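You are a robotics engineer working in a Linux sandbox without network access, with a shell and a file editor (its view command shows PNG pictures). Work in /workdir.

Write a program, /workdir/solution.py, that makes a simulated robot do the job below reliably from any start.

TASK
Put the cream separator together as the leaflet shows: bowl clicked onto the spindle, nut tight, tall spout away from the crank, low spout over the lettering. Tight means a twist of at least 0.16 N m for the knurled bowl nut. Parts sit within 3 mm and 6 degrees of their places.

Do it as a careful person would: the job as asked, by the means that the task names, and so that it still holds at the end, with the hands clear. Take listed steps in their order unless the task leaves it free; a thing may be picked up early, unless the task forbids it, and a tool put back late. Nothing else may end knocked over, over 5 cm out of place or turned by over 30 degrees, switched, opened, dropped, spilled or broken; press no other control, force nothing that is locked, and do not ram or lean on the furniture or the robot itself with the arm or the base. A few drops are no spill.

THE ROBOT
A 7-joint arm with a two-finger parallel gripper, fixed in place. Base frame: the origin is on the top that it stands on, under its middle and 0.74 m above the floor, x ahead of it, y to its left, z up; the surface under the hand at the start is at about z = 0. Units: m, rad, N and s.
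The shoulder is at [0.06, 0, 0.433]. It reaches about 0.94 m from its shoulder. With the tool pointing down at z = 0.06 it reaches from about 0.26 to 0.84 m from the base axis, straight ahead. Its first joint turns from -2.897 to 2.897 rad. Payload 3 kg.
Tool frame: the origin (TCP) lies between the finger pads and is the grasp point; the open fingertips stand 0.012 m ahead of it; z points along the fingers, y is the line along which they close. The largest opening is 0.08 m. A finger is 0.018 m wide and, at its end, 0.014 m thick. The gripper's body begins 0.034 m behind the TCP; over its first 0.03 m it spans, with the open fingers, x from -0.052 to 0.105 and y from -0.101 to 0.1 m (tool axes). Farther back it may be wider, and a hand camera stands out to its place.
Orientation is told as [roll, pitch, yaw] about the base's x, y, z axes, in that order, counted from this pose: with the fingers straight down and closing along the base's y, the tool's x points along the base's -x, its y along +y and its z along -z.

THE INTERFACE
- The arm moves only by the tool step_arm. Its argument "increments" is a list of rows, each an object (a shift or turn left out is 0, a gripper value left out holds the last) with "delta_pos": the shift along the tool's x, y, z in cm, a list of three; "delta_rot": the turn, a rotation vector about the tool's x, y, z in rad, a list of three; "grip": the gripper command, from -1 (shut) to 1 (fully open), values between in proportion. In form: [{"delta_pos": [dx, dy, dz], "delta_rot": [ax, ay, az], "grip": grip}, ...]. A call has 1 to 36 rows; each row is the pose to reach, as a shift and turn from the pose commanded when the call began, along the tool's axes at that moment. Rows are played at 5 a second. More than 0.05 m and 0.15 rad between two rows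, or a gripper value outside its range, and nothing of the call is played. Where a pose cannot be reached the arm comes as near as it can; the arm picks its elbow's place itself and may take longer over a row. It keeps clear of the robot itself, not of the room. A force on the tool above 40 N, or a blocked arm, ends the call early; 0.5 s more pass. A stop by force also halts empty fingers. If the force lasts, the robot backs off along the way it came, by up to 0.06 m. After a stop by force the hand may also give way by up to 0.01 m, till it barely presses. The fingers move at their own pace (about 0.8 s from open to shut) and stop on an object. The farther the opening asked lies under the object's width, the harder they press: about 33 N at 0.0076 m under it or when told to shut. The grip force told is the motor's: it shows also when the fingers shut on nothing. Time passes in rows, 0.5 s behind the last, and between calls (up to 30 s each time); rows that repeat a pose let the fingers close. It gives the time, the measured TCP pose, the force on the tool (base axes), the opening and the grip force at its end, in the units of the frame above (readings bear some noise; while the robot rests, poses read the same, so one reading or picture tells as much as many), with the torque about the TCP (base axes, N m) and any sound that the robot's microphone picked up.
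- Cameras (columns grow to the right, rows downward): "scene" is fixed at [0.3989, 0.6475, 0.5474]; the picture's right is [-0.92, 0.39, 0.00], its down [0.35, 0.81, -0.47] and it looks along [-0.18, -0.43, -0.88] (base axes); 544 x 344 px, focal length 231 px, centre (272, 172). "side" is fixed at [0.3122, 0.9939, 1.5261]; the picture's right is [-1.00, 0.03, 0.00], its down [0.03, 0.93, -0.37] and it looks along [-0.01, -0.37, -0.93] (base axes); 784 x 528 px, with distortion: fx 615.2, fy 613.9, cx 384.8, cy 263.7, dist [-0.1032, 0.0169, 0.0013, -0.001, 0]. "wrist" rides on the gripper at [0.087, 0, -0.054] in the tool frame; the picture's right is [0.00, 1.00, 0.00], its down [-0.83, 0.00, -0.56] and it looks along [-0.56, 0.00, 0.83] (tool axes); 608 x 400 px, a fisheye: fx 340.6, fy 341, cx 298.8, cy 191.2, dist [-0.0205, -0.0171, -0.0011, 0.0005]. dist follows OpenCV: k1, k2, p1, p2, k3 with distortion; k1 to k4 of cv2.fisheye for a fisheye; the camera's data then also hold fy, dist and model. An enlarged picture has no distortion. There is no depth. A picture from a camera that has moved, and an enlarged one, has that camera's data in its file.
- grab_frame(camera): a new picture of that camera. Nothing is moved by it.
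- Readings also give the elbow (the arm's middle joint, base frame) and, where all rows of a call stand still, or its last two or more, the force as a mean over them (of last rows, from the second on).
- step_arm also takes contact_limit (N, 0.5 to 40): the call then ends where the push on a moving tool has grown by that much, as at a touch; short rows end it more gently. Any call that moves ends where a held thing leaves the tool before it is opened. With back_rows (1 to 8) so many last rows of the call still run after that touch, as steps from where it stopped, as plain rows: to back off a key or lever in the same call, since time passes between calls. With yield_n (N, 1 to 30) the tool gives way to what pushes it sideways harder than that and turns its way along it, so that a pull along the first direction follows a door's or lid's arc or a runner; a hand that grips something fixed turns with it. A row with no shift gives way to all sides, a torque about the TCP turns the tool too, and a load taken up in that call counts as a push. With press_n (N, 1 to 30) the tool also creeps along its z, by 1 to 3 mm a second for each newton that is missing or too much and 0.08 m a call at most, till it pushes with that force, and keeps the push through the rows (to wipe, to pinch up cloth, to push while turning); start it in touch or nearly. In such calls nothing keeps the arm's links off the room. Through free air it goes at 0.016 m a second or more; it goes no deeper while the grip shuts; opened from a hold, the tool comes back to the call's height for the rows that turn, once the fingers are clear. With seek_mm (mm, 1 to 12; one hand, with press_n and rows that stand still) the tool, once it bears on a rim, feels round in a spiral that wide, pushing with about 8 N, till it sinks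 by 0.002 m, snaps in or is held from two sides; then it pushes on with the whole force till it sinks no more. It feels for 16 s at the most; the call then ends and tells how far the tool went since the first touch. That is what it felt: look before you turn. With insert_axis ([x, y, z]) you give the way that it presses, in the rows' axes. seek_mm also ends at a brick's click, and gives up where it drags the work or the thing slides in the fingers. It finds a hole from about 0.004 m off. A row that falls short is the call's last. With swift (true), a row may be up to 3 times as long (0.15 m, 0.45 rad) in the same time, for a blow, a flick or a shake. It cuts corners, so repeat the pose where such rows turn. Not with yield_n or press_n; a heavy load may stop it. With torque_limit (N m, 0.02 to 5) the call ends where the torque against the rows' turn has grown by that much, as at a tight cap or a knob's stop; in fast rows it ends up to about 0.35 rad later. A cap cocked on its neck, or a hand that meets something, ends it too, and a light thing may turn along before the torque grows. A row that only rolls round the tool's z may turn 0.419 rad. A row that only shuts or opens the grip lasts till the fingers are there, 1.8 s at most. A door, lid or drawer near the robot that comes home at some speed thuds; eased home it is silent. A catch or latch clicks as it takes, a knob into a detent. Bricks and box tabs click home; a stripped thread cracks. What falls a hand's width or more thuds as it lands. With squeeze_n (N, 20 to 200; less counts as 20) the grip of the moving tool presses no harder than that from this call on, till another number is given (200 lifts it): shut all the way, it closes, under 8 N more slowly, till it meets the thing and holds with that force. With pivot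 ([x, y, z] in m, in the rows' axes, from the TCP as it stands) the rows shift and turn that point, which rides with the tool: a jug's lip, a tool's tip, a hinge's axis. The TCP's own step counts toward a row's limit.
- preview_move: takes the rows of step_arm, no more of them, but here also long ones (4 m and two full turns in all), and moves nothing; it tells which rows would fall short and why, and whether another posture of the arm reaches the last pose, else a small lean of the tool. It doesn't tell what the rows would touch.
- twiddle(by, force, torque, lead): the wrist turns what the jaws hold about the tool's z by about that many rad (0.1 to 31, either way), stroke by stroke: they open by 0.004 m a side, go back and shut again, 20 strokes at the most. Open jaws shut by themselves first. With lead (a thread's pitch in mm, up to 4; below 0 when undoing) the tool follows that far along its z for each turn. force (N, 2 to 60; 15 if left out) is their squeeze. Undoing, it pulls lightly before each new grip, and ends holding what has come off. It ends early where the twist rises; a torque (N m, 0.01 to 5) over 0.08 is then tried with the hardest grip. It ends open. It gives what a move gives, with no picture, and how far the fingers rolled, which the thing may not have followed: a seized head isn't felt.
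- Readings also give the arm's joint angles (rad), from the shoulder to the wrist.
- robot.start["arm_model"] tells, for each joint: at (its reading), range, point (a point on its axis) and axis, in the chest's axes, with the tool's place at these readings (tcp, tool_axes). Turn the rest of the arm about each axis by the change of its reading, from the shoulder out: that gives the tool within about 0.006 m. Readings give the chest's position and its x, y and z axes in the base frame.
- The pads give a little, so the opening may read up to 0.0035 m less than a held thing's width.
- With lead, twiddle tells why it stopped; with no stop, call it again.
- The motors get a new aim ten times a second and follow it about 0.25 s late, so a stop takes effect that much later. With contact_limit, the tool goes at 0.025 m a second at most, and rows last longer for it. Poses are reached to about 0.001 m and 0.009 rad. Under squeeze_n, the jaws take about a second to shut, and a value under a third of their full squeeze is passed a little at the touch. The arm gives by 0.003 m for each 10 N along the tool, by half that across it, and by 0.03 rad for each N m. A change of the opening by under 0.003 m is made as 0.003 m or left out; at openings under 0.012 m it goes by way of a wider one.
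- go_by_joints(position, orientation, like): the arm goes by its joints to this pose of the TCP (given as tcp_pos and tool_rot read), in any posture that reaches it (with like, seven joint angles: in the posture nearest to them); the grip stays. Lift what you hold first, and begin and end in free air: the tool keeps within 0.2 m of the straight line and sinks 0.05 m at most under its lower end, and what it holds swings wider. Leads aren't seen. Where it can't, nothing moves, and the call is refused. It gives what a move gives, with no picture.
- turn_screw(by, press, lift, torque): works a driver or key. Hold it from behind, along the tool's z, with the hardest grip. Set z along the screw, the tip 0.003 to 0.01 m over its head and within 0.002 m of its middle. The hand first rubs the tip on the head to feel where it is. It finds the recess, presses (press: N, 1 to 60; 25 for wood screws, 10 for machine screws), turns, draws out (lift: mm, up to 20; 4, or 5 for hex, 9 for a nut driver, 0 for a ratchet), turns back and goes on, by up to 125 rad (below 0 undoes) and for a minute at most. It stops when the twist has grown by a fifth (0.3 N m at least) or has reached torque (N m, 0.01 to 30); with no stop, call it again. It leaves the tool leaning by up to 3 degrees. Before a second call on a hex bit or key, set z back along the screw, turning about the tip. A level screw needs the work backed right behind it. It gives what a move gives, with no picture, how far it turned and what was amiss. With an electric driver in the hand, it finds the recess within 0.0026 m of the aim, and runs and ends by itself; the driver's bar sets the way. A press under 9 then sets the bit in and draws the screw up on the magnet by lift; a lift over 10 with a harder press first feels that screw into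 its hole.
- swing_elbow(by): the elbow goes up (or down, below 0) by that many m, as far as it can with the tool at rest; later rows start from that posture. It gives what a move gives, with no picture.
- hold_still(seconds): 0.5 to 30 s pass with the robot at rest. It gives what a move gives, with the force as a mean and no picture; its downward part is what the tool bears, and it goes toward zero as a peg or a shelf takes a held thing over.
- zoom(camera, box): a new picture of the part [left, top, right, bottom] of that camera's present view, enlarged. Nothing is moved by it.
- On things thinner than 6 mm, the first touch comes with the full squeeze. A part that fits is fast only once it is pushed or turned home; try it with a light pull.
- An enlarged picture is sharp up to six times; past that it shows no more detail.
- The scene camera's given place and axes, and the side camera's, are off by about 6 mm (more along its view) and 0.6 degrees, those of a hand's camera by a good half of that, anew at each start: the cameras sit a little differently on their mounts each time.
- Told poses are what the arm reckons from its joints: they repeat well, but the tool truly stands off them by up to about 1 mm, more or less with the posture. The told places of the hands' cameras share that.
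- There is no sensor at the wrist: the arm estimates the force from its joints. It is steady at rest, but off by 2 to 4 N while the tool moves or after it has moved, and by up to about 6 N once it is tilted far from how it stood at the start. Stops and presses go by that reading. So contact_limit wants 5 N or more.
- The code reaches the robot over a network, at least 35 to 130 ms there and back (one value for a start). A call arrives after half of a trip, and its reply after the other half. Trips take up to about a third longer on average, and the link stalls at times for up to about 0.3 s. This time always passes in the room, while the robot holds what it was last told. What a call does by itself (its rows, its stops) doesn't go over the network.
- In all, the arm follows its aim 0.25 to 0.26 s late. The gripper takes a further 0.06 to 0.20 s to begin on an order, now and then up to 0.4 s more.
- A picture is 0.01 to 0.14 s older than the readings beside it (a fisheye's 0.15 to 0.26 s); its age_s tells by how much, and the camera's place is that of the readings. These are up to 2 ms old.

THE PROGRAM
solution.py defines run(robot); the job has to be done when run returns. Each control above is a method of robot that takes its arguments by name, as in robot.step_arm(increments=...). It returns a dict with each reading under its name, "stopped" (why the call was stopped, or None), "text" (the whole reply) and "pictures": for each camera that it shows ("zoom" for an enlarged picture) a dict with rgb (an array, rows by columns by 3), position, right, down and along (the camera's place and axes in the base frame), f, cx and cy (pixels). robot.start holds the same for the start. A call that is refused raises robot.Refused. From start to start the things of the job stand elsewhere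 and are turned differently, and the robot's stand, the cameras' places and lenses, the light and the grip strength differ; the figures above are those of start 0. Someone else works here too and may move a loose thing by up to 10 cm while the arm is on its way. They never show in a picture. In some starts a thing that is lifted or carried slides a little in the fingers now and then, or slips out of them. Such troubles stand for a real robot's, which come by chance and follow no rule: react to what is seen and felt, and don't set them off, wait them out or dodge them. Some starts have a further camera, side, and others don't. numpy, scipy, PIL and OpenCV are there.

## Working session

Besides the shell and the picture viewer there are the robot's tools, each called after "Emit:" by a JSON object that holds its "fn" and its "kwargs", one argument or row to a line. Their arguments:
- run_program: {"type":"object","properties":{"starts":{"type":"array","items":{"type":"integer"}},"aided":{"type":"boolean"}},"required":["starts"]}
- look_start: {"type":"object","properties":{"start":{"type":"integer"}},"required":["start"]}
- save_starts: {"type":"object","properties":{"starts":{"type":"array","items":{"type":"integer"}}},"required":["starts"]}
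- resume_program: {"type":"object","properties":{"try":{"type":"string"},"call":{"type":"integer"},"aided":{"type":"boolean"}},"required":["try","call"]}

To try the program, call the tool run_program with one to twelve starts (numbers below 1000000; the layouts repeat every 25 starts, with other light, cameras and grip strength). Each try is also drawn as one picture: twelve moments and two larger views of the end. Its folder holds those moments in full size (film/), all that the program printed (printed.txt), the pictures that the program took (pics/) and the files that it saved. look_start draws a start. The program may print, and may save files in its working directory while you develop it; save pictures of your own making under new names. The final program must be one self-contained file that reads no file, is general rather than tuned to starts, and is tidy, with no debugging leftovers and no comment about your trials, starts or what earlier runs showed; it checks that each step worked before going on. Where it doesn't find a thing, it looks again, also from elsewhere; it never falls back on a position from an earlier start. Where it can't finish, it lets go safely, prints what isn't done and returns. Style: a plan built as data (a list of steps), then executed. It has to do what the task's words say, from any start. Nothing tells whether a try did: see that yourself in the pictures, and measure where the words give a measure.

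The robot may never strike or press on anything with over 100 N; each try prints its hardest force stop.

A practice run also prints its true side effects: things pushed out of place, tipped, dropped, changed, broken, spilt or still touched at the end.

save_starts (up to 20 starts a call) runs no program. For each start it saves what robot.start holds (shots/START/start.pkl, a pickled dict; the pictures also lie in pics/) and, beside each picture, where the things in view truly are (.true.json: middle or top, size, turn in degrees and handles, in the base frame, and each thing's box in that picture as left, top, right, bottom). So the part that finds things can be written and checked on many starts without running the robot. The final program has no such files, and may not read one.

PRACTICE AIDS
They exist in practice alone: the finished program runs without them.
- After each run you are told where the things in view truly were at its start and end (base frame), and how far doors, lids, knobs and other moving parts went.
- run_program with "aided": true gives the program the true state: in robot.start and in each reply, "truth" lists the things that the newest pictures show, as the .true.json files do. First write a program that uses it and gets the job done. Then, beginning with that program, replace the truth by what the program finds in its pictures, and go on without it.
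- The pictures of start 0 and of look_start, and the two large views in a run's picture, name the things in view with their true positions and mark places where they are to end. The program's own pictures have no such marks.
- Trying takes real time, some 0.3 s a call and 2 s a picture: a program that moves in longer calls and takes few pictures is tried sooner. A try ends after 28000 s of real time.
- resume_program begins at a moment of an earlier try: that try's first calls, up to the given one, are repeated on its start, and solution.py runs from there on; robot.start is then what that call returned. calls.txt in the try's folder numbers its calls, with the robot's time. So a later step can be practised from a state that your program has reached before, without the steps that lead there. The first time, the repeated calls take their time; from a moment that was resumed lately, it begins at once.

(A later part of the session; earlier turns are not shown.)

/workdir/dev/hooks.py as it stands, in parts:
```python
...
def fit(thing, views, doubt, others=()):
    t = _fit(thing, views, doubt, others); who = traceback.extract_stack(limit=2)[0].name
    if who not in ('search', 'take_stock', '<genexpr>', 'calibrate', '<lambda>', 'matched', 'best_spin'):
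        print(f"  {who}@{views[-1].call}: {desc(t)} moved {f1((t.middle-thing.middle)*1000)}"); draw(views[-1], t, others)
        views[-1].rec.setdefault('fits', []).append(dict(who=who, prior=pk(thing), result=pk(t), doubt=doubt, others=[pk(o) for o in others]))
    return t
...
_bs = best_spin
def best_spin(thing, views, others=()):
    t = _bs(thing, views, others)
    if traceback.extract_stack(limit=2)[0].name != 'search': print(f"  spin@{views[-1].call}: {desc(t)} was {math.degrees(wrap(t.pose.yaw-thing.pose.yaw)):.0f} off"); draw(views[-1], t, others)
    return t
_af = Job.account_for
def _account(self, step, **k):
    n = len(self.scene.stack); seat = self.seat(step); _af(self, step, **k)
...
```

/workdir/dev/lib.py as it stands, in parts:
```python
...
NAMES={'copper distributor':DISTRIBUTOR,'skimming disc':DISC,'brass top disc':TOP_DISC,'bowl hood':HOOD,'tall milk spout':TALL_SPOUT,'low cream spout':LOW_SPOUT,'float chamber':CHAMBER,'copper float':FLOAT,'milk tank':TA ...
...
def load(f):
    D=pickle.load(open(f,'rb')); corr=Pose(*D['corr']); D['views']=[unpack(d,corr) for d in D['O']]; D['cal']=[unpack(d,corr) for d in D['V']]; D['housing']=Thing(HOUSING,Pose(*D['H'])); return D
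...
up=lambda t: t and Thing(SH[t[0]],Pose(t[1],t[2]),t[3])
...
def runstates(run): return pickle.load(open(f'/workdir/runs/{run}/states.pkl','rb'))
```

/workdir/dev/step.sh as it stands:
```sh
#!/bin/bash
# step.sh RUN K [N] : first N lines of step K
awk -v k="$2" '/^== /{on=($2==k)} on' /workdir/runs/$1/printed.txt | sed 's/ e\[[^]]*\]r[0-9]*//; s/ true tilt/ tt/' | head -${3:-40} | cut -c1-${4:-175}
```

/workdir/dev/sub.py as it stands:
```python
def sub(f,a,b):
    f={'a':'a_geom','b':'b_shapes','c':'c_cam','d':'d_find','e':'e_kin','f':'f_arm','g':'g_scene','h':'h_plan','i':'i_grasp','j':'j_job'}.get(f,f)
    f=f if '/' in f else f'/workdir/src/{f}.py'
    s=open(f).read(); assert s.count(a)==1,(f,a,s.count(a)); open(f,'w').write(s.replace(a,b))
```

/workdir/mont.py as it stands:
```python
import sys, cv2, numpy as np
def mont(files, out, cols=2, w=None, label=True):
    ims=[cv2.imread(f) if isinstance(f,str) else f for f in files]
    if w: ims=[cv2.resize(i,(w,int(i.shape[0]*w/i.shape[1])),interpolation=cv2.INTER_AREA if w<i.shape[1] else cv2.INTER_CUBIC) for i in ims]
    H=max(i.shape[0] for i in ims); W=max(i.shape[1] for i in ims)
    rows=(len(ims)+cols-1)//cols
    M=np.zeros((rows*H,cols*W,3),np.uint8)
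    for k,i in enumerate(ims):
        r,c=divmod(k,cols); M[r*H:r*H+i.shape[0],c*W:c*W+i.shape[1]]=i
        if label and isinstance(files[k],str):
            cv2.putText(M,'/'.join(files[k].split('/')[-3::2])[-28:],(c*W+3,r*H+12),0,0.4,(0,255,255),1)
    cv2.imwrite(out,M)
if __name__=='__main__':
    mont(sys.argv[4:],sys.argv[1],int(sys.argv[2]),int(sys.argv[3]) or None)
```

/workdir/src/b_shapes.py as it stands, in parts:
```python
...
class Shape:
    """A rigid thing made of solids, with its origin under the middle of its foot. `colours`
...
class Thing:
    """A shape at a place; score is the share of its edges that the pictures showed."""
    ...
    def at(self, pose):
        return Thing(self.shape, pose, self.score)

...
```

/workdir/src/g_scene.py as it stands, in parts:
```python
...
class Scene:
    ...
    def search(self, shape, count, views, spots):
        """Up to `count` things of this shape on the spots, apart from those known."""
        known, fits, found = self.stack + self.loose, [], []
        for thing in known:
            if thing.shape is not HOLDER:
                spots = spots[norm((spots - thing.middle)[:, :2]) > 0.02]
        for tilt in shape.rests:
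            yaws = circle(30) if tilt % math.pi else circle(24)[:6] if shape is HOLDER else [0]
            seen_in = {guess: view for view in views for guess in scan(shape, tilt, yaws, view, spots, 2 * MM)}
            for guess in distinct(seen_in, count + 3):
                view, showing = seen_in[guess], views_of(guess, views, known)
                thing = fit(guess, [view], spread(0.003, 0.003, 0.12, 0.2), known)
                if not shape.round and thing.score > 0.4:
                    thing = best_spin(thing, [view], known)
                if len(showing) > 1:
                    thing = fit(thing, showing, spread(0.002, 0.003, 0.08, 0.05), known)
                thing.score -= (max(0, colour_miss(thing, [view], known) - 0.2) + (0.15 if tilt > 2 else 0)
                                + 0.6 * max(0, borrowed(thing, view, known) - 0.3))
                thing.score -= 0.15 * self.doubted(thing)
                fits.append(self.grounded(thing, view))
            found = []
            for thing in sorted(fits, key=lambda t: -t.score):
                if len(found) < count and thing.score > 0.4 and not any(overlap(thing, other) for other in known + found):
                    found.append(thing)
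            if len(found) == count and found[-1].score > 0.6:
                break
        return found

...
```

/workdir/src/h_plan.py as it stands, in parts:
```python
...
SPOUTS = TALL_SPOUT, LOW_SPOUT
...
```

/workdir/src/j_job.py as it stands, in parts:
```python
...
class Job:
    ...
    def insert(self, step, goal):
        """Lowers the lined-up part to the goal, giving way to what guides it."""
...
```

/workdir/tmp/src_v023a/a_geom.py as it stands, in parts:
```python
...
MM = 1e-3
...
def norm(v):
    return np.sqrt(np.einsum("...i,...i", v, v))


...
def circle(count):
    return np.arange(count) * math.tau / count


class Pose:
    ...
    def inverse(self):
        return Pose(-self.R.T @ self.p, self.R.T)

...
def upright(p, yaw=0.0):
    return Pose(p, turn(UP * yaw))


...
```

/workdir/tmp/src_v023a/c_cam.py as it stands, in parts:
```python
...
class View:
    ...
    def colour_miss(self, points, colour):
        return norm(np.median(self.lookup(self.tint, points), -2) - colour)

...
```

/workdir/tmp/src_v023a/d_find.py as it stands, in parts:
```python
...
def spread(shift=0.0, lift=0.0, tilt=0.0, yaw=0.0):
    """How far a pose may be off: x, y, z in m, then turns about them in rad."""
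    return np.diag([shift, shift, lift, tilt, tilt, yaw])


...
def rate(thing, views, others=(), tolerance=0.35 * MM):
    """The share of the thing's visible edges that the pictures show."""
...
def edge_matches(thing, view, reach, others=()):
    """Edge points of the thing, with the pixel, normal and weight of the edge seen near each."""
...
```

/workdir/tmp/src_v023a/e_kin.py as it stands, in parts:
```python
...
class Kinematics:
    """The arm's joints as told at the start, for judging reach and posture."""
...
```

```bash
cd /workdir && python3 - <<'EOF'
import sys; sys.path.insert(0,'dev')
from sub import sub
sub('d','''def best_spin(thing, views, others=()):
    """The thing turned about its own axis to where the pictures show its edges most strongly."""
    spun = (Thing(thing.shape, thing.pose @ upright([0, 0, 0], yaw)) for yaw in circle(90))
    best = max(spun, key=lambda t: sum((edge_matches(t, view, 2.5 * MM, others)[3] ** 2 - 0.15).sum() for view in views))
    return fit(best, views, spread(0.002, 0.002, 0.04, 0.05), others)
''','''def best_spin(spout, views, others=()):
    """The spout turned about its own axis to where the pictures show the edges and the colour of its tube."""
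    shape = Shape(spout.shape.solids[-1], colours=spout.shape.colours)

    def merit(pose):
        tube, screens = Thing(shape, pose), [*others, spout.at(pose)]
        return rate(tube, views, screens, 1.2 * MM) - 0.8 * colour_miss(tube, views, screens)

    best = max((spout.pose @ upright([0, 0, 0], yaw) for yaw in circle(120)), key=merit)
    return fit(spout.at(best), views, spread(0.002, 0.002, 0.04, 0.03), others)
''')
sub('g','if not shape.round and thing.score > 0.4:','if shape in SPOUTS and thing.score > 0.4:')
EOF
dev/step.sh 024_start9 6 60 200; dev/step.sh 024_start9 7 80 200
```

```text
== 6 disc 5 after call 196 real 778s
  any_grasp (1.9s): DISC grip 0 z30 open 42 lean 15 tool tilt 15
    #197 step1  t372.0 p[2.9 0.1 246.6] j0.07,-0.26 F[-2.2 0.8 2.0] g41.8/0 
    #198 step13  t375.2 p[-222.6 -152.2 271.3] j-0.22,-0.29 F[-1.8 1.6 1.5] g41.8/0 
    #199 step10  t377.7 p[-223.9 -152.0 70.3] j-0.22,-0.29 F[-0.7 0.3 1.1] g41.8/0 
  inspect@200: DISC [-238.4 -179.2 4.8] tilt 6.0 yaw 161 s0.06 err [56.7 -105.1 3.9] tt 0 moved [28.6 -12.1 4.7]
  inspect@200: DISC [-216.4 -210.4 -2.9] tilt 13.4 yaw 170 s0.05 err [85.0 -84.8 -4.0] tt 0 moved [56.9 8.2 -3.2]
    #201 step1  t379.2 p[-224.3 -151.3 99.9] j-0.22,-0.30 F[-0.3 1.3 1.5] g41.8/0 
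    #202 step1  t380.4 p[-224.3 -151.6 100.0] j-0.22,-0.30 F[-0.3 1.1 1.3] g79.8/0 
    #203 step11  t383.1 p[-225.7 -178.8 368.3] j-0.31,0.04 F[0.0 1.9 3.3] g79.8/0 
    #204 step1  t383.9 p[-227.2 -179.4 368.0] j-0.31,0.04 F[-0.5 2.0 3.4] g79.8/0 
  look_round (7.6s): TOP_DISC [-315.1 -150.9 0.0] tilt 0.0 yaw -93 s0.85 err [0.9 -0.9 -1.3] tt 0 | DISC [-132.6 -123.1 0.0] tilt 0.0 yaw -90 s0.82 err [0.9 -0.4 -0.8] true tilt 0
disc 5: things are not where they were
  any_grasp (2.5s): DISC grip 0 z30 open 42 lean 15 tool tilt 15
    #206 step1  t388.4 p[-227.1 -179.4 368.0] j-0.31,0.04 F[-0.3 2.1 3.5] g41.8/0 
    #207 go_b0  t390.4 p[-76.0 -38.2 286.7] j-0.12,0.05 F[1.2 1.2 2.1] g41.8/0 
    #208 go_b0  t391.9 p[-52.2 117.2 219.2] j0.04,0.06 F[-0.9 -0.4 1.8] g41.8/0 
    #209 go_b0  t393.1 p[-52.4 116.3 169.1] j0.04,0.07 F[0.3 2.4 -1.3] g41.8/0 
    #210 go_b0  t394.2 p[-52.1 117.2 119.2] j0.05,0.07 F[0.3 -0.2 2.6] g41.8/0 
    #211 go_b0  t395.2 p[-52.0 116.9 94.2] j0.05,0.07 F[-1.2 0.3 -0.1] g41.8/0 
    #212 step3  t396.3 p[-52.3 116.8 68.7] j0.05,0.07 F[0.2 0.9 2.6] g41.8/0 
  inspect@213: HOOD [-173.7 122.9 1.3] tilt 0.1 yaw -87 s0.81 err [0.7 -0.2 0.4] tt 0 moved [-0.0 -0.0 0.3]
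    #215 step1  t398.2 p[-51.6 116.9 98.7] j0.05,0.07 F[-0.9 1.5 1.7] g41.8/0 
    #216 step1  t399.3 p[-51.6 116.8 98.5] j0.05,0.07 F[-1.0 1.6 1.6] g79.8/0 
    #217 go_b0  t400.3 p[-51.3 116.4 123.7] j0.05,0.07 F[-1.2 1.1 3.0] g79.8/0 
    #218 go_b0  t401.9 p[-27.3 79.7 241.9] j0.06,0.04 F[-2.3 2.1 2.0] g79.8/0 
    #219 go_b0  t403.3 p[-38.1 94.6 368.3] j0.06,0.02 F[-0.4 0.0 -0.1] g79.8/0 
  look_round (9.3s): HOOD [-173.7 122.9 1.3] tilt 0.1 yaw -86 s0.81 err [0.7 -0.2 0.4] tt 0 | DISC [-52.6 118.5 0.3] tilt 0.7 yaw -90 s0.69 err [0.8 -0.1 -0.5] true tilt 0
disc 5: things are not where they were
  any_grasp (1.5s): DISC grip 0 z30 open 42 lean 15 tool tilt 15
    #221 step1  t407.1 p[-38.0 94.5 368.0] j0.06,0.02 F[-0.4 -0.1 -0.2] g41.8/0 
    #222 step13  t410.3 p[-134.5 -126.0 68.6] j-0.07,0.40 F[1.0 0.2 2.0] g41.8/0 
  inspect@223: DISC [-132.7 -123.0 0.8] tilt 0.1 yaw -179 s0.87 err [0.8 -0.4 -0.0] tt 0 moved [-0.2 -0.1 0.8]
    #224 step3  t412.1 p[-133.5 -124.5 53.2] j-0.06,0.41 F[-1.3 2.2 2.4] g41.8/0 
    #225 step1 {'contact_limit': 6} t413.5 p[-133.4 -124.5 30.7] j-0.06,0.45 F[-1.4 1.3 1.4] g41.8/0 
    #226 step1 {'squeeze_n': 200.0} t415.0 p[-133.4 -124.4 31.1] j-0.06,0.45 F[-1.7 0.8 1.6] g23.2/43 
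    #227 step4  t416.3 p[-133.4 -123.8 71.4] j-0.09,0.42 F[-0.2 -0.2 1.0] g23.2/43 
  in_hand@228: DISC [-132.3 -122.0 41.2] tilt 0.1 yaw -178 s0.78 err [0.8 -0.0 0.4] tt 0 moved [0.3 -0.0 0.2]
    #229 step18  t421.2 p[-49.9 -60.8 273.8] j-0.05,-0.07 F[-0.8 0.3 0.2] g23.2/44 
    #230 step11  t424.0 p[3.1 -0.3 274.5] j0.06,-0.28 F[0.2 1.8 0.9] g23.2/43 
  in_hand@231: DISC [-0.0 -0.6 244.4] tilt 0.2 yaw -62 s0.82 err [1.0 -0.2 0.6] tt 0 moved [0.5 -1.0 0.1]
    #232 step2  t425.6 p[3.6 0.8 258.1] j0.06,-0.30 F[-0.8 0.9 2.0] g23.2/43 
    #233 step18 {'yield_n': 3, 'contact_limit': 10} t429.7 p[3.0 0.6 206.1] j0.06,-0.40 F[-1.6 -2.3 3.3] g23.2/43 
    #234 step5 {'yield_n': 3, 'contact_limit': 10} t431.3 p[3.0 1.1 191.4] j0.06,-0.43 F[0.2 -3.1 3.9] g23.2/43 
    #235 step1  t433.1 p[3.0 1.1 191.2] j0.06,-0.43 F[-1.8 1.4 2.5] g32.2/0 
    #236 step4  t434.5 p[3.9 1.1 246.7] j0.07,-0.33 F[-0.6 1.0 2.6] g32.2/0 
    #237 step1  t435.6 p[3.9 1.0 246.7] j0.07,-0.33 F[-0.7 1.1 2.6] g70.2/0 
  seat DISC [0.1 0.5 153.3] tilt 0.1 yaw -57 s0.85 err [0.9 -0.0 0.5] tt 0 off [-0.4 0.1 1.3]
== 7 disc 6 after call 238 real 921s
  any_grasp (2.6s): DISC grip 0 z31 open 42 lean 0 tool tilt 1
    #239 step1  t440.1 p[3.9 1.0 246.6] j0.07,-0.33 F[-0.6 1.0 2.4] g42.3/0 
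    #240 go_b0  t441.9 p[3.9 0.8 344.0] j0.07,-0.23 F[-0.6 2.8 1.7] g42.3/0 
    #241 go_b0  t443.1 p[3.6 1.6 444.2] j0.07,-0.19 F[-0.1 0.3 2.8] g42.3/0 
    #242 go_b0  t444.7 p[-55.6 88.5 259.6] j-0.41,0.05 F[-0.8 -0.6 1.7] g42.3/0 
    #243 go_b0  t446.4 p[-151.0 147.1 224.2] j-1.07,0.26 F[-2.1 1.9 0.9] g42.3/0 
    #244 go_b0  t448.2 p[-175.6 116.8 294.8] j-1.72,0.52 F[-1.5 1.0 -0.5] g42.3/0 
    #246 step6  t450.3 p[-76.2 106.2 421.3] j-2.29,0.80 F[-0.1 1.4 1.0] g42.3/0 
    #248 step2  t451.1 p[-68.7 110.7 428.9] j-2.33,0.82 F[1.2 0.8 1.2] g42.3/0 out of reach, approached as far as the arm can: row 1 (row 1: the arm would meet the robot's body; short by 0.006 m and 0
    #250 step2  t451.9 p[-70.5 106.5 418.9] j-2.29,0.85 F[0.1 0.9 2.7] g42.3/0 out of reach, approached as far as the arm can: row 1 (row 1: the arm would meet the robot's body; short by 0.028 m and 0
    #252 step4  t452.6 p[-72.8 103.9 412.3] j-2.28,0.86 F[0.1 1.3 3.9] g42.3/0 out of reach, approached as far as the arm can: row 1 (row 1: the arm would meet the robot's body; short by 0.029 m and 0
    #253 go_b0  t454.6 p[-135.4 61.2 225.3] j-1.74,1.06 F[-1.4 0.3 2.7] g42.3/0 
    #254 go_b0  t455.8 p[-132.7 77.8 173.1] j-1.53,1.11 F[-1.3 1.0 1.4] g42.3/0 
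    #255 go_b0  t457.0 p[-108.5 99.5 142.1] j-1.32,1.15 F[-0.3 -0.6 1.4] g42.3/0 
    #256 go_b0  t458.0 p[-67.6 116.0 139.2] j-1.18,1.31 F[-0.9 0.4 0.3] g42.3/0 
    #257 go_b0  t459.1 p[-60.9 115.3 140.0] j-0.96,1.32 F[-1.6 2.0 0.1] g42.3/0 
    #258 go_b0  t460.6 p[-70.0 114.4 132.6] j-0.53,1.23 F[0.8 -0.2 2.2] g42.3/0 
    #259 go_b0  t461.5 p[-76.1 116.8 125.0] j-0.39,1.33 F[-0.2 1.0 1.1] g42.3/0 
    #260 go_b0  t462.9 p[-75.4 119.2 119.1] j-0.04,1.21 F[-1.2 1.0 1.9] g42.3/0 
    #261 go_b0  t464.1 p[-68.8 121.2 115.5] j0.24,1.17 F[-1.1 -0.6 1.8] g42.3/0 
    #262 go_b0  t465.3 p[-57.4 119.9 117.2] j0.52,1.26 F[0.1 -0.1 2.8] g42.3/0 
    #263 go_b0  t466.4 p[-55.3 115.9 109.2] j0.55,0.99 F[0.5 0.9 0.5] g42.3/0 
    #264 go_b0  t467.4 p[-51.8 117.9 94.2] j0.49,0.69 F[-1.2 0.3 2.4] g42.3/0 
    #265 step3  t468.6 p[-52.9 118.5 69.6] j0.46,0.64 F[-2.4 0.9 3.2] g42.3/0 
    #267 step1  t469.8 p[-52.9 119.0 99.5] j0.50,0.68 F[-0.3 0.3 1.7] g42.3/0 
    #268 step1  t471.0 p[-52.8 119.1 99.4] j0.49,0.69 F[-0.3 0.6 1.3] g80.0/0 
    #269 go_b0  t472.4 p[-54.7 117.2 118.0] j0.51,0.94 F[-2.7 0.7 2.2] g80.0/0 
    #270 go_b0  t473.5 p[-61.0 125.8 118.9] j0.36,1.07 F[-0.8 0.3 2.1] g80.0/0 
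    #271 go_b0  t474.8 p[-72.4 133.2 114.1] j0.09,1.19 F[-0.9 0.1 0.2] g80.0/0 
    #272 go_b0  t476.0 p[-81.6 134.6 113.5] j-0.22,1.19 F[-1.0 -0.6 3.3] g80.0/0 
    #273 go_b0  t477.1 p[-85.9 132.5 117.5] j-0.42,1.23 F[-1.8 1.3 2.6] g80.0/0 
    #274 go_b0  t478.3 p[-82.9 127.8 124.4] j-0.69,1.23 F[-0.9 -0.4 3.8] g80.0/0 
    #275 go_b0  t479.6 p[-74.3 122.6 133.9] j-0.98,1.30 F[-0.7 -0.8 3.6] g80.0/0 
    #276 go_b0  t480.7 p[-58.6 119.2 144.8] j-1.23,1.33 F[-0.2 -0.2 4.0] g80.0/0 
    #277 go_b0  t481.6 p[-52.8 118.7 149.2] j-1.33,1.33 F[-1.0 1.2 2.6] g80.0/0 
    #278 go_b0  t483.4 p[40.1 180.2 159.4] j-0.88,0.94 F[-1.1 -0.1 2.4] g80.0/0 
    #279 go_b0  t484.9 p[66.5 163.7 253.9] j-0.44,0.52 F[-0.3 0.2 1.3] g80.0/0 
    #280 go_b0  t486.6 p[-16.0 103.2 351.0] j-0.02,0.09 F[0.8 1.8 1.3] g80.0/0 
    #281 go_b0  t487.5 p[-38.1 94.3 367.6] j0.06,0.03 F[-0.6 0.6 2.1] g80.0/0 
  look_round (20.7s): HOOD [-173.7 122.9 1.3] tilt 0.1 yaw -86 s0.81 err [0.7 -0.2 0.4] tt 0 | DISC [-52.6 118.2 0.4] tilt 0.7 yaw -90 s0.69 err [1.1 -0.1 -0.4] true tilt 0
disc 6: things are not where they were
  any_grasp (2.5s): DISC grip 0 z30 open 42 lean 15 tool tilt 16
    #283 step1  t492.1 p[-37.9 94.2 367.6] j0.06,0.02 F[-0.7 0.8 2.2] g42.0/0 
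    #284 go_b0  t493.7 p[-30.1 80.1 217.0] j0.07,0.04 F[-0.6 1.3 2.4] g42.0/0 
    #285 go_b0  t495.1 p[-51.2 115.7 120.1] j0.07,0.02 F[-0.9 1.0 1.2] g42.0/0 
    #286 go_b0  t496.1 p[-50.9 115.8 94.3] j0.06,0.00 F[-1.2 0.1 3.1] g42.0/0 
    #287 step3  t497.2 p[-52.1 115.9 69.0] j0.04,-0.01 F[-1.1 2.5 0.8] g42.0/0 
    #289 step1  t498.4 p[-51.6 116.4 99.5] j0.06,0.00 F[-2.0 1.8 2.7] g42.0/0 
    #290 step1  t499.6 p[-51.5 116.4 99.6] j0.06,0.00 F[-2.0 1.6 2.6] g80.0/0 
    #291 go_b0  t500.5 p[-51.7 116.3 124.6] j0.09,0.02 F[-2.2 -0.2 1.1] g80.0/0 
    #292 go_b0  t502.1 p[-29.2 78.5 243.4] j0.10,0.04 F[-0.4 1.8 0.1] g80.0/0 
    #293 go_b0  t503.4 p[-37.6 93.5 367.3] j0.07,0.03 F[-1.9 2.5 1.3] g80.0/0 
  look_round (6.6s): HOOD [-173.7 122.9 1.3] tilt 0.1 yaw -86 s0.81 err [0.7 -0.2 0.4] tt 0 | DISC [-52.6 118.1 0.4] tilt 0.8 yaw -97 s0.67 err [1.2 -0.1 -0.4] true tilt 0
disc 6: things are not where they were
  any_grasp (2.6s): DISC grip 0 z30 open 42 lean 15 tool tilt 15
    #295 step1  t508.0 p[-37.6 93.6 367.7] j0.07,0.03 F[-1.8 3.4 1.4] g42.0/0 
    #296 go_b0  t509.9 p[-62.4 -38.2 400.3] j0.40,-0.57 F[-0.9 1.6 2.4] g42.0/0 
    #297 go_b0  t511.5 p[-4.8 -71.8 392.0] j0.73,-1.17 F[1.0 0.7 2.5] g42.0/0 
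    #298 go_b0  t513.0 p[8.1 11.2 277.9] j1.07,-1.71 F[-1.6 -0.5 1.1] g42.0/0 
    #299 go_b0  t514.3 p[-51.6 120.1 219.5] j1.30,-2.20 F[-0.9 1.5 0.7] g42.0/0 
    #301 step2  t515.5 p[-15.6 97.3 225.6] j1.09,-2.17 F[-0.1 -0.9 2.7] g42.0/0 
    #302 go_b0  t516.8 p[2.9 88.4 236.7] j0.83,-1.86 F[-0.9 1.5 3.5] g42.0/0 
    #303 go_b0  t517.9 p[4.9 89.3 223.9] j0.61,-1.91 F[-1.2 1.2 0.7] g42.0/0 
    #304 go_b0  t519.2 p[-12.0 101.5 189.0] j0.27,-1.83 F[0.2 1.2 1.8] g42.0/0 
    #305 go_b0  t520.4 p[-51.6 120.3 119.1] j-0.03,-2.02 F[-0.4 1.0 1.9] g42.0/0 
    #306 go_b0  t521.4 p[-51.6 119.7 94.1] j0.03,-2.17 F[-0.6 2.8 2.1] g42.0/0 
    #307 step3  t522.5 p[-51.5 119.7 69.7] j0.04,-2.27 F[0.4 -0.8 3.1] g42.0/0 
  inspect@308: HOOD [-173.6 123.7 1.2] tilt 0.1 yaw -86 s0.81 err [-0.1 -0.1 0.3] tt 0 moved [-0.8 0.1 -0.1]
  inspect@309: DISC [-52.3 118.7 0.7] tilt 0.1 yaw -54 s0.88 err [0.4 0.1 -0.1] tt 0 moved [-0.8 0.2 0.3]
    #310 step3  t525.1 p[-50.8 121.2 53.5] j0.09,-2.35 F[-1.2 1.9 1.8] g42.0/0 
    #311 step1 {'contact_limit': 6} t526.6 p[-50.8 121.3 31.0] j0.11,-2.40 F[-2.2 -0.3 2.3] g42.0/0 
    #312 step1 {'squeeze_n': 200.0} t527.7 p[-50.8 121.3 31.0] j0.11,-2.40 F[-2.1 -0.1 2.6] g24.1/43 
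    #313 step4  t529.0 p[-51.1 121.7 71.3] j0.07,-2.30 F[-1.1 0.1 1.6] g24.1/43 
  in_hand@314: DISC [-51.8 118.3 40.7] tilt 0.4 yaw -57 s0.86 err [0.8 0.5 -0.1] tt 0 moved [1.1 0.2 -0.2]
    #315 go_b0  t531.1 p[-51.1 121.0 108.7] j0.07,-2.10 F[-0.9 -0.3 1.8] g24.1/43 
    #316 go_b0  t532.1 p[-50.8 121.3 138.2] j0.03,-1.89 F[-1.0 0.2 -0.2] g24.1/43 
    #317 go_b0  t533.3 p[-24.6 108.3 175.3] j0.33,-1.83 F[0.5 0.7 1.6] g24.1/43 
    #318 go_b0  t534.5 p[-13.1 99.5 196.8] j0.58,-1.83 F[-0.2 -0.7 0.7] g24.1/42 
    #320 step1  t536.3 p[-14.5 97.0 204.9] j1.13,-2.17 F[-0.8 0.9 0.7] g24.1/43 
```

```bash
cd /workdir && for f in $(grep -l "left the tool" runs/*/printed.txt); do echo "## $f"; awk '/^== /{step=$0} /squeeze_n/{sq=$0} /left the tool/{print step; print sq; print $0}' $f | sed 's/ e\[[^]]*\]r[0-9]*//' | cut -c1-150; done; echo; for f in runs/02[2-4]*/printed.txt; do echo -n "$(basename $(dirname $f)): "; grep "in_hand@" $f | awk '{n=split($0,a,"moved \\["); split(a[2],b,/[ \]]/); d=sqrt(b[1]^2+b[2]^2+b[3]^2); if(d>3) printf "%s %s %.1f; ", $1,$2,d}'; echo; done
```

```text
## runs/022_start0/printed.txt
== 2 disc 1 after call 127 real 605s

    #135 step4  t244.8 p[261.3 -188.2 69.6] j0.10,-0.13 F[-0.8 -0.6 0.8] g0.0/26 stopped in row 4: the held thing left the tool
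## runs/022_start14/printed.txt
== 3 disc 2 after call 126 real 481s

    #138 step11  t223.4 p[-133.5 -151.0 198.2] j0.26,-0.26 F[0.4 -1.0 -1.3] g0.0/22 stopped in row 4: the held thing left the tool
## runs/024_start14/printed.txt
== 2 disc 1 after call 77 real 358s
    #86 step1 {'squeeze_n': 200.0} t177.2 p[-133.0 -152.0 30.9] j-0.17,0.07 F[0.6 -0.6 -0.9] g23.4/30 
    #89 step11  t180.8 p[-134.7 -150.7 215.7] j-0.24,-0.00 F[-0.4 -0.2 -1.2] g0.0/24 heard: thud stopped in row 5: the held thing left the tool
== 10 nut after call 242 real 931s
    #249 step1 {'squeeze_n': 200.0} t438.1 p[311.3 -148.7 16.6] j0.21,-0.35 F[0.4 -1.0 1.4] g30.8/30 
    #250 step4  t439.8 p[311.0 -148.9 56.7] j0.23,-0.35 F[0.7 -1.5 -0.9] g0.0/8 stopped in row 4: the held thing left the tool
## runs/024_start6/printed.txt
== 0 bowl bottom after call 38 real 240s
    #45 step1 {'squeeze_n': 200.0} t103.2 p[-155.0 -23.5 24.9] j-0.26,0.34 F[2.1 0.2 1.2] g15.4/37 
    #46 step4  t104.7 p[-155.1 -23.4 65.1] j-0.28,0.31 F[1.2 0.6 0.5] g0.0/29 stopped in row 4: the held thing left the tool
== 8 top disc after call 212 real 784s
    #221 step1 {'squeeze_n': 200.0} t400.1 p[-314.7 -149.6 30.3] j0.02,-0.10 F[-1.3 -0.3 -0.6] g23.8/36 
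    #226 go_b0  t406.5 p[-64.7 -66.2 261.4] j0.07,-0.00 F[-2.9 0.6 -0.1] g0.0/29 heard: thud stopped: the held thing left the tool
## runs/024_start9/printed.txt
== 16 stopper after call 544 real 2383s
    #572 step1 {'squeeze_n': 200.0} t1105.9 p[-325.3 -39.3 17.1] j-0.55,-1.93 F[-1.6 1.5 3.1] g20.6/43 
    #573 step4  t1107.2 p[-326.1 -39.0 56.6] j-0.75,-1.76 F[-1.6 3.4 0.9] g0.0/33 stopped in row 4: the held thing left the tool

022_start0: in_hand@577: STOPPER 3.5; 
022_start1: 
022_start14: 
022_start16: in_hand@139: BOWL 3.4; in_hand@159: BOWL 7.3; 
022_start17: 
022_start3: in_hand@359: DISC 3.7; in_hand@359: DISC 40.8; in_hand@362: DISC 15.9; in_hand@362: DISC 30.2; in_hand@366: DISC 28.7; in_hand@366: DISC 22.9; in_hand@369: DISC 12.7; in_hand@369: DISC 18.1; in_hand@373: DISC 5.1; in_hand@373: DISC 26.6; in_hand@377: DISC 21.6; in_hand@377: DISC 25.2; in_hand@380: DISC 22.9; in_hand@380: DISC 33.7; 
022_start8: in_hand@211: DISC 3.5; 
022_start9: 
023_start6: 
023_start7: 
024_start14: in_hand@372: FLOAT 4.0; in_hand@387: TANK 3.1; 
024_start17: in_hand@362: TALL_SPOUT 3.6; in_hand@459: TANK 3.0; 
024_start3: 
024_start6: 
024_start8: 
024_start9: 
```

```bash
cd /workdir && for d in runs/02[2-4]_*; do n=$(grep -ci "refus" $d/calls.txt); echo -n "$(basename $d):$n "; done; echo; grep -hi "refus" runs/02[2-4]_*/calls.txt | cut -c1-260 | head; head -5 runs/024_start9/calls.txt | cut -c1-200; sed -n 244,248p runs/024_start9/calls.txt | cut -c1-250; grep -h "out of reach" runs/02[2-4]_*/printed.txt | sed 's/.*out of reach/oor/' | cut -c1-130 | sed 's/[0-9.]\+/N/g' | sort | uniq -c
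```

```text
022_start0:0 022_start1:0 022_start14:0 022_start16:0 022_start17:0 022_start3:0 022_start8:0 022_start9:0 023_start6:0 023_start7:0 024_start14:0 024_start17:0 024_start3:0 024_start6:0 024_start8:0 024_start9:0 
1 0.8 s step_arm
2 2.9 s go_by_joints
3 3.4 s grab_frame
4 6.3 s go_by_joints
5 6.8 s zoom
244 448.2 s go_by_joints
245 450.3 s step_arm
246 451.1 s step_arm
247 451.9 s step_arm
248 452.6 s step_arm
     14 oor, approached as far as the arm can: row N (row N: joint N at its end (N is at the shoulder); short by N m and N rad)
     10 oor, approached as far as the arm can: row N (row N: joint N, N at its end (N is at the shoulder); short by N m and N rad)
      1 oor, approached as far as the arm can: row N (row N: joint N, N, N at its end (N is at the shoulder); short by N m and N r
      1 oor, approached as far as the arm can: row N (row N: joint N, N, N at its end (N is at the shoulder); short by N m and N rad
     27 oor, approached as far as the arm can: row N (row N: the arm would meet the robot's body; short by N m and N rad)
```

```bash
cd /workdir && cat tmp/s21.py; python3 - <<'EOF'
exec(open('/workdir/dev/lib.py').read())
for s in range(20):
    st=pickle.load(open(f'shots/{s}/start.pkl','rb')); k=Kinematics(st)
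    print(s, np.round(st['tcp_pos'],3), np.round(k.points[0],3), np.round(st['chest position'],3), list(st['pictures']))
EOF
```

```text
exec(open('/workdir/dev/fake.py').read().split("if __name__")[0])
# routes: hover over each loose part <-> over the seat
for run in sys.argv[1:]:
    job=mkjob(run); sc,pl,K=job.scene,job.planner,job.kinematics; out=[]; joints=np.array(job.arm.reading['joint angles']); T=time.time()
    for step in PLAN:
        if not sc.loose_like(step.shape): continue
        part=sc.update(sc.loose_like(step.shape)[0],squared_up(sc.loose_like(step.shape)[0])); seat=job.berth(step); h=pl.grasp(part,seat) if part.pose.tilt<1 else None
        if h:
            tool=part.pose@h.pose; top=tool.shifted(UP*0.05); sc.loose.remove(part); g=pl.place(part,h,seat)[1]; over=g.shifted(UP*(step.entry-step.seat+22)*MM)@h.pose
            load=[Thing(hand(0.04),Pose())]; o=step.name
            for goal,ld,bottom in ((top,load,tool),(over,load+[part.at(h.pose.inverse)],g@h.pose)):
                r=pl.route(K.forward(joints)[0],joints,goal,ld,False); m='r'
                if not r or any(map(K.cramp,r[0]+r[1])): r=pl.route(K.forward(joints)[0],joints,goal,ld,True); m='J' if r else 'NONE'
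                if r: joints=r[1][0]; m+='' if pl.may_descend(K.forward(r[1][-1])[0],r[1][-1],bottom) else '!'
                o+=' '+m
            if o[-4:]!=' r r': out.append(o)
        else: sc.loose.remove(part)
        sc.stack.append(Thing(step.shape,job.seat(step)))
    print(run,out,f'{time.time()-T:.0f}s',flush=True)
0 [0.191 0.462 0.292] [0.06  0.    0.433] [0.    0.    0.433] ['scene', 'wrist', 'side']
1 [0.139 0.437 0.317] [0.06  0.    0.433] [0.    0.    0.433] ['scene', 'wrist', 'side']
2 [0.004 0.374 0.391] [ 0.06  -0.     0.433] [ 0.    -0.     0.433] ['scene', 'wrist', 'side']
3 [ 0.46  -0.228  0.38 ] [ 0.06  -0.     0.433] [ 0.    -0.     0.433] ['scene', 'wrist', 'side']
4 [ 0.471 -0.117  0.291] [0.06  0.    0.433] [-0.     0.     0.433] ['scene', 'wrist', 'side']
5 [0.531 0.041 0.363] [0.06  0.    0.433] [0.    0.    0.433] ['scene', 'wrist', 'side']
6 [ 0.425 -0.144  0.376] [0.06  0.    0.433] [-0.     0.     0.433] ['scene', 'wrist', 'side']
7 [0.502 0.107 0.293] [0.06  0.    0.433] [-0.     0.     0.433] ['scene', 'wrist', 'side']
8 [0.075 0.473 0.371] [0.06  0.    0.433] [ 0.    -0.     0.433] ['scene', 'wrist', 'side']
9 [0.481 0.066 0.312] [ 0.06  -0.     0.433] [-0.     0.     0.433] ['scene', 'wrist', 'side']
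10 [0.14  0.536 0.397] [ 0.06  -0.     0.433] [ 0.    -0.     0.433] ['scene', 'wrist', 'side']
11 [-0.005  0.42   0.289] [0.06  0.    0.433] [0.    0.    0.433] ['scene', 'wrist', 'side']
12 [0.286 0.356 0.291] [ 0.06  -0.     0.433] [-0.    -0.     0.433] ['scene', 'wrist', 'side']
13 [0.467 0.3   0.381] [0.06  0.    0.433] [0.    0.    0.433] ['scene', 'wrist', 'side']
14 [0.471 0.145 0.378] [ 0.06  -0.     0.433] [-0.    -0.     0.433] ['scene', 'wrist', 'side']
15 [0.502 0.153 0.34 ] [0.06  0.    0.433] [-0.     0.     0.433] ['scene', 'wrist', 'side']
16 [-0.004  0.495  0.35 ] [0.06  0.    0.433] [0.    0.    0.433] ['scene', 'wrist', 'side']
17 [0.513 0.167 0.354] [ 0.06  -0.     0.433] [-0.     0.     0.433] ['scene', 'wrist', 'side']
18 [0.179 0.347 0.357] [0.06  0.    0.433] [-0.     0.     0.433] ['scene', 'wrist', 'side']
19 [0.121 0.485 0.384] [0.06  0.    0.433] [0.    0.    0.433] ['scene', 'wrist', 'side']
```

```bash
cd /workdir && cat > tmp/s33.py <<'EOF'
exec(open('/workdir/dev/lib.py').read())
for run in sys.argv[1:]:
    V=pickle.load(open(f'/workdir/runs/{run}/views.pkl','rb')); S=runstates(run); H=up(S[0]['mat']).pose
    last={}
    for r in V:
        for x in r['truth'] or []:
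            c=H.inverse(x['centre'])
            if norm(c[:2])<0.04 and c[2]>0.08: last.setdefault(x['name'],[]).append((r['call'],c))
    b=last['bowl bottom'][-1][1]; print(run,'bowl vs housing est',np.round(b[:2]*1000,1))
    k=max(S); st=[up(t) for t in S[k]['stack']]
    for n in ('bowl hood','tall milk spout','low cream spout','float chamber','copper float','milk tank','tank stopper'):
        if n in last:
            c=last[n][-1][1]-b+({'tall milk spout':[0.029,0,0],'low cream spout':[0,0.029,0]}.get(n,[0,0,0]))
            t=[t for t in st if t.shape is NAMES[n]]
            print('   ',n,np.round(c[:2]*1000,1),'seen',np.round(H.inverse(t[0].middle)[:2]*1000,1) if t else '')
EOF
python3 tmp/s33.py 024_start3 024_start9 024_start14 024_start17 022_start0 022_start1 022_start16
```

```text
024_start3 bowl vs housing est [0.4 0.2]
    bowl hood [0. 0.] seen [-0.2  0.5]
    tall milk spout [-0. -1.] seen [ 1.  -1.2]
    low cream spout [-0. -1.] seen [ 0.5 -0.5]
    float chamber [-0. -1.] seen [ 0.9 -0.5]
    copper float [-0. -1.] seen [ 0.7 -0.3]
    milk tank [-0. -2.] seen [ 1.1 -0.9]
    tank stopper [-0. -2.] seen 
024_start9 bowl vs housing est [0.2 1.4]
    bowl hood [0. 0.] seen [-0.4  0.1]
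    tall milk spout [ 0.  -0.1] seen [ 1.3 -0.3]
    low cream spout [ 0.1 -2. ] seen [-0.5 -0.8]
    float chamber [-1. -1.] seen [-0.6 -0.7]
    copper float [-1.  1.] seen [-1.2  1.4]
    milk tank [ 0. -2.] seen [-0.5 -1. ]
    tank stopper [ 0. -2.] seen 
024_start14 bowl vs housing est [0.8 0.3]
    bowl hood [-1.4 -0. ] seen [-0.1  0.5]
    tall milk spout [-1.4  0.6] seen [ 0.2 -0.3]
    low cream spout [-0.6 -1.4] seen [-1.3 -0.5]
    float chamber [-2.1 -2.1] seen [-1.4 -1.4]
    copper float [-2.1 -0.7] seen [-1.5 -0.7]
    milk tank [-2.1 -2.1] seen [-1.9 -1.9]
    tank stopper [-2.8 -2.8] seen 
024_start17 bowl vs housing est [ 0.3 -0.8]
    bowl hood [0. 0.] seen [-0.3 -0. ]
    tall milk spout [ 0. -1.] seen [ 1.1 -1. ]
    low cream spout [0. 0.] seen [0.7 0.4]
    float chamber [0. 0.] seen [ 0.2 -0.2]
    copper float [ 0. -1.] seen [ 0.5 -0.8]
    milk tank [0. 0.] seen [ 0.4 -0.6]
    tank stopper [0. 0.] seen 
022_start0 bowl vs housing est [-0.4 -0.2]
    bowl hood [0. 0.] seen [-0.4 -0.1]
    tall milk spout [0.  0.7] seen [-0.3  0.7]
    low cream spout [ 0.  -0.7] seen [-0.6  0. ]
    float chamber [0. 0.] seen [-0.3  0.8]
    copper float [-0.7  0.7] seen [-1.1  0.4]
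    milk tank [0. 0.] seen [-0.4  0.3]
    tank stopper [0. 0.] seen 
022_start1 bowl vs housing est [ 0.1 -0.4]
    bowl hood [0. 0.] seen [-0.   0.1]
    tall milk spout [ 0.7 -1.4] seen [ 1.5 -0.3]
    low cream spout [ 1.4 -0.7] seen [ 0.8 -0.1]
    float chamber [ 1.4 -0. ] seen [ 1.2 -0.5]
    copper float [ 0.7 -0.7] seen [ 0.9 -0.7]
    milk tank [ 0.7 -0.7] seen [ 0.3 -0.7]
    tank stopper [ 0.7 -0.7] seen 
022_start16 bowl vs housing est [-0.  -0.6]
    bowl hood [0. 0.] seen [-0.2 -0.4]
    tall milk spout [-0.7 -1.4] seen [-0.2 -0.9]
    low cream spout [-0.  -2.1] seen [-0.6 -2. ]
    float chamber [-0.7 -2.1] seen [-0.6 -2.1]
    copper float [-2.1 -2.1] seen [-2.3 -1.4]
    milk tank [-1.4 -2.8] seen [-1.6 -2.6]
    tank stopper [-1.4 -2.8] seen 
```

```bash
cd /workdir && dev/step.sh 024_start17 11 42 190; dev/step.sh 024_start14 15 40 190
```

```text
== 11 tall spout after call 338 real 2035s
  any_grasp (4.1s): TALL_SPOUT grip 0 z85 open 20 lean 15 tool tilt 23
    #339 step1  t743.4 p[-0.0 -0.4 279.2] j0.16,0.05 F[0.8 -0.4 1.6] g20.3/0 
    #340 step18  t747.6 p[-251.6 7.4 194.8] j-0.32,0.96 F[1.4 2.7 -0.4] g20.3/0 
    #341 step11  t750.4 p[-386.6 140.0 134.8] j-0.47,1.58 F[1.2 1.9 0.8] g20.3/0 
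  inspect@342: TALL_SPOUT [-344.4 146.6 -3.0] tilt 9.4 yaw 58 s0.75 err [0.2 0.6 -0.0] tt 9 moved [0.6 0.1 0.6]
    #343 step4  t752.6 p[-387.1 139.2 106.1] j-0.44,1.71 F[0.0 1.4 2.3] g20.3/0 
    #344 step1 {'contact_limit': 6} t754.0 p[-387.5 139.2 83.6] j-0.43,1.79 F[-1.1 1.4 1.8] g20.3/0 
    #345 step1 {'squeeze_n': 200.0} t755.2 p[-387.4 139.2 83.8] j-0.43,1.79 F[-0.4 1.5 2.8] g3.1/44 
    #346 step4  t756.6 p[-387.3 140.0 123.5] j-0.46,1.64 F[-0.3 1.7 -1.5] g3.1/44 
  in_hand@347: TALL_SPOUT [-346.0 145.9 35.4] tilt 10.3 yaw 60 s0.68 err [-0.4 0.7 -0.5] tt 10 moved [0.6 -0.9 -1.1]
    #348 go_b0  t758.8 p[-386.7 140.0 161.6] j-0.49,1.43 F[-1.2 1.8 -1.1] g3.1/44 
    #349 go_b0  t760.0 p[-387.4 139.3 199.0] j-0.52,1.13 F[-0.4 2.8 0.5] g3.1/44 
    #350 go_b0  t761.1 p[-387.2 140.1 224.2] j-0.49,0.88 F[-0.4 2.1 -0.5] g3.1/44 
    #351 go_b0  t762.2 p[-387.4 139.7 249.1] j-0.44,0.68 F[-0.6 1.4 -0.4] g3.1/44 
    #352 go_b0  t763.4 p[-387.3 138.6 286.1] j-0.48,0.41 F[0.2 2.8 -1.0] g3.1/44 
    #353 go_b0  t764.2 p[-387.2 139.6 299.1] j-0.44,0.36 F[0.3 3.3 -0.9] g3.1/43 
    #354 go_b0  t765.9 p[-142.0 -35.4 327.2] j-0.15,0.27 F[0.9 2.0 -0.6] g3.1/44 
    #355 go_b0  t767.1 p[40.9 -26.9 333.4] j0.04,0.23 F[0.9 -1.2 -0.1] g3.1/44 
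  in_hand@356: TALL_SPOUT [0.6 -0.1 248.1] tilt 0.5 yaw -179 s0.69 err [0.1 0.0 -0.6] tt 0 moved [-0.1 -1.1 -0.1]
    #357 step2  t768.8 p[40.1 -27.7 316.7] j0.05,0.23 F[1.1 -0.8 1.2] g3.1/44 
    #358 step18 {'yield_n': 3, 'contact_limit': 10} t773.0 p[39.8 -27.5 262.9] j0.06,0.24 F[0.6 0.9 0.6] g3.1/44 
    #359 step18 {'yield_n': 3, 'contact_limit': 10} t777.2 p[39.4 -28.2 209.0] j0.07,0.28 F[0.8 0.6 0.4] g2.7/44 
    #360 step3 {'yield_n': 3, 'contact_limit': 10} t778.3 p[39.6 -28.7 207.8] j0.07,0.28 F[0.2 0.4 3.1] g2.7/44 stopped in row 3: touch
    #361 step3 {'yield_n': 3, 'contact_limit': 10} t779.5 p[39.1 -30.7 207.2] j0.07,0.28 F[0.8 -0.3 1.6] g2.7/44 stopped in row 3: touch
  in_hand@362: TALL_SPOUT [2.9 3.2 123.9] tilt 5.2 yaw 180 s0.70 err [-0.6 -0.0 0.2] tt 5 moved [-2.2 2.7 1.0]
    #363 step4 {'press_n': 8, 'seek_mm': 3, 'insert_axis': [0.2609440448548686, -0.0337804896288186, 0.9647627086362829]} t797.5 p[41.0 -31.0 201.7] j0.07,0.23 F[4.9 3.5 7.2] g2.7/44 the too
    #364 step1 {'yield_n': 3, 'contact_limit': 10} t798.3 p[41.1 -31.1 201.3] j0.07,0.23 F[5.5 1.8 11.3] g2.7/44 
    #365 step1  t800.6 p[41.1 -31.3 201.8] j0.07,0.23 F[1.4 0.8 1.6] g9.4/0 
    #366 step4  t802.0 p[40.6 -28.4 251.7] j0.08,0.21 F[1.9 0.7 1.4] g9.4/0 
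    #367 step1  t802.8 p[41.1 -31.2 255.8] j0.08,0.22 F[2.0 1.0 1.2] g9.4/0 
    #368 step1  t804.2 p[41.1 -31.2 255.8] j0.08,0.22 F[2.1 1.1 1.3] g70.6/0 
    #369 step18  t808.4 p[24.1 -33.5 337.9] j0.06,0.08 F[1.0 0.6 1.2] g70.6/0 
    #370 step8  t810.6 p[9.6 -29.5 380.9] j0.09,0.01 F[1.4 0.5 1.4] g70.6/0 
  spin@371: TALL_SPOUT [-0.0 6.6 122.3] tilt 9.4 yaw -177 s0.86 err [-0.9 -0.1 0.2] tt 9 was -0 off
    #372 step7  t814.3 p[-10.7 31.3 327.9] j0.08,0.06 F[1.2 1.4 1.2] g70.6/0 
  spin@373: TALL_SPOUT [-0.2 6.5 121.8] tilt 9.4 yaw -177 s0.82 err [-0.8 -0.2 -0.2] tt 9 was -0 off
    #374 step14  t820.4 p[-33.1 1.7 327.7] j-0.17,-0.07 F[0.9 0.3 1.1] g70.6/0 
  spin@375: TALL_SPOUT [-0.1 6.5 121.9] tilt 9.4 yaw -177 s0.82 err [-0.8 -0.2 -0.3] tt 9 was -0 off
tall spout: it does not sit right
  any_grasp (3.0s): TALL_SPOUT grip 0 z85 open 12 lean 0 tool tilt 9
    #376 step1  t828.4 p[-32.9 1.6 327.6] j-0.17,-0.07 F[1.0 0.1 0.9] g11.7/0 
== 15 tank after call 378 real 2072s
  any_grasp (0.1s): TANK grip 0 z64 open 20 lean 7 tool tilt 7
    #379 step1  t847.8 p[0.6 -2.0 334.6] j0.26,-0.16 F[1.2 -0.4 -0.2] g19.8/0 
    #380 step18  t852.0 p[343.2 -19.9 129.2] j0.41,-0.30 F[0.7 -2.3 -0.1] g19.8/0 
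    #381 step1  t852.8 p[360.2 -11.6 112.3] j0.38,-0.30 F[1.2 -0.8 0.0] g19.8/0 
  inspect@382: TANK [355.0 50.8 0.4] tilt 0.2 yaw -144 s0.87 err [0.2 0.4 0.1] tt 0 moved [-0.4 0.4 0.4]
    #383 step4  t854.9 p[361.3 -11.4 86.4] j0.36,-0.33 F[1.2 -1.1 -0.4] g19.8/0 
    #384 step1 {'contact_limit': 6} t856.4 p[361.3 -11.9 64.3] j0.34,-0.34 F[1.6 -1.2 0.0] g19.8/0 
    #385 step1 {'squeeze_n': 200.0} t857.7 p[361.1 -11.5 64.7] j0.35,-0.34 F[1.3 -2.0 0.7] g3.6/29 
    #386 step4  t859.1 p[360.5 -11.4 104.5] j0.38,-0.32 F[0.8 -1.8 -2.6] g3.6/30 
  in_hand@387: TANK [356.6 50.1 39.5] tilt 1.0 yaw -144 s0.81 err [0.1 0.1 0.2] tt 1 moved [-1.6 2.5 -0.8]
    #388 step18  t864.3 p[1.0 -63.7 357.5] j0.29,0.11 F[1.0 -0.7 -2.9] g3.6/30 
    #389 step1  t865.0 p[-34.8 -53.6 359.0] j0.24,0.14 F[1.9 -0.1 -2.5] g3.6/30 
  in_hand@390: TANK [-2.2 -1.1 294.1] tilt 0.5 yaw 179 s0.80 err [-0.1 -0.1 -0.2] tt 0 moved [0.3 -0.6 -0.4]
    #391 step2  t866.7 p[-34.5 -54.4 342.9] j0.24,0.14 F[0.9 -1.1 -2.4] g3.6/30 
    #392 step7 {'yield_n': 3, 'contact_limit': 10} t868.7 p[-34.5 -55.8 327.2] j0.25,0.14 F[1.5 -1.4 6.0] g3.6/30 
    #393 step1  t870.2 p[-34.5 -55.6 327.5] j0.25,0.14 F[1.0 -1.1 -0.6] g9.2/0 
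    #394 step4  t871.5 p[-34.4 -53.8 378.7] j0.24,0.14 F[-0.3 -1.9 -0.1] g9.2/0 
    #395 step1  t872.3 p[-34.5 -56.5 382.9] j0.24,0.14 F[-0.6 -1.6 -0.8] g9.2/0 
    #396 step1  t873.7 p[-34.5 -56.5 382.6] j0.24,0.14 F[-0.9 -1.8 -0.7] g69.6/0 
  seat TANK [-2.0 -1.9 263.3] tilt 0.2 yaw 179 s0.83 err [0.5 -0.3 -0.1] tt 0 off [-0.5 -0.5 0.8]
```

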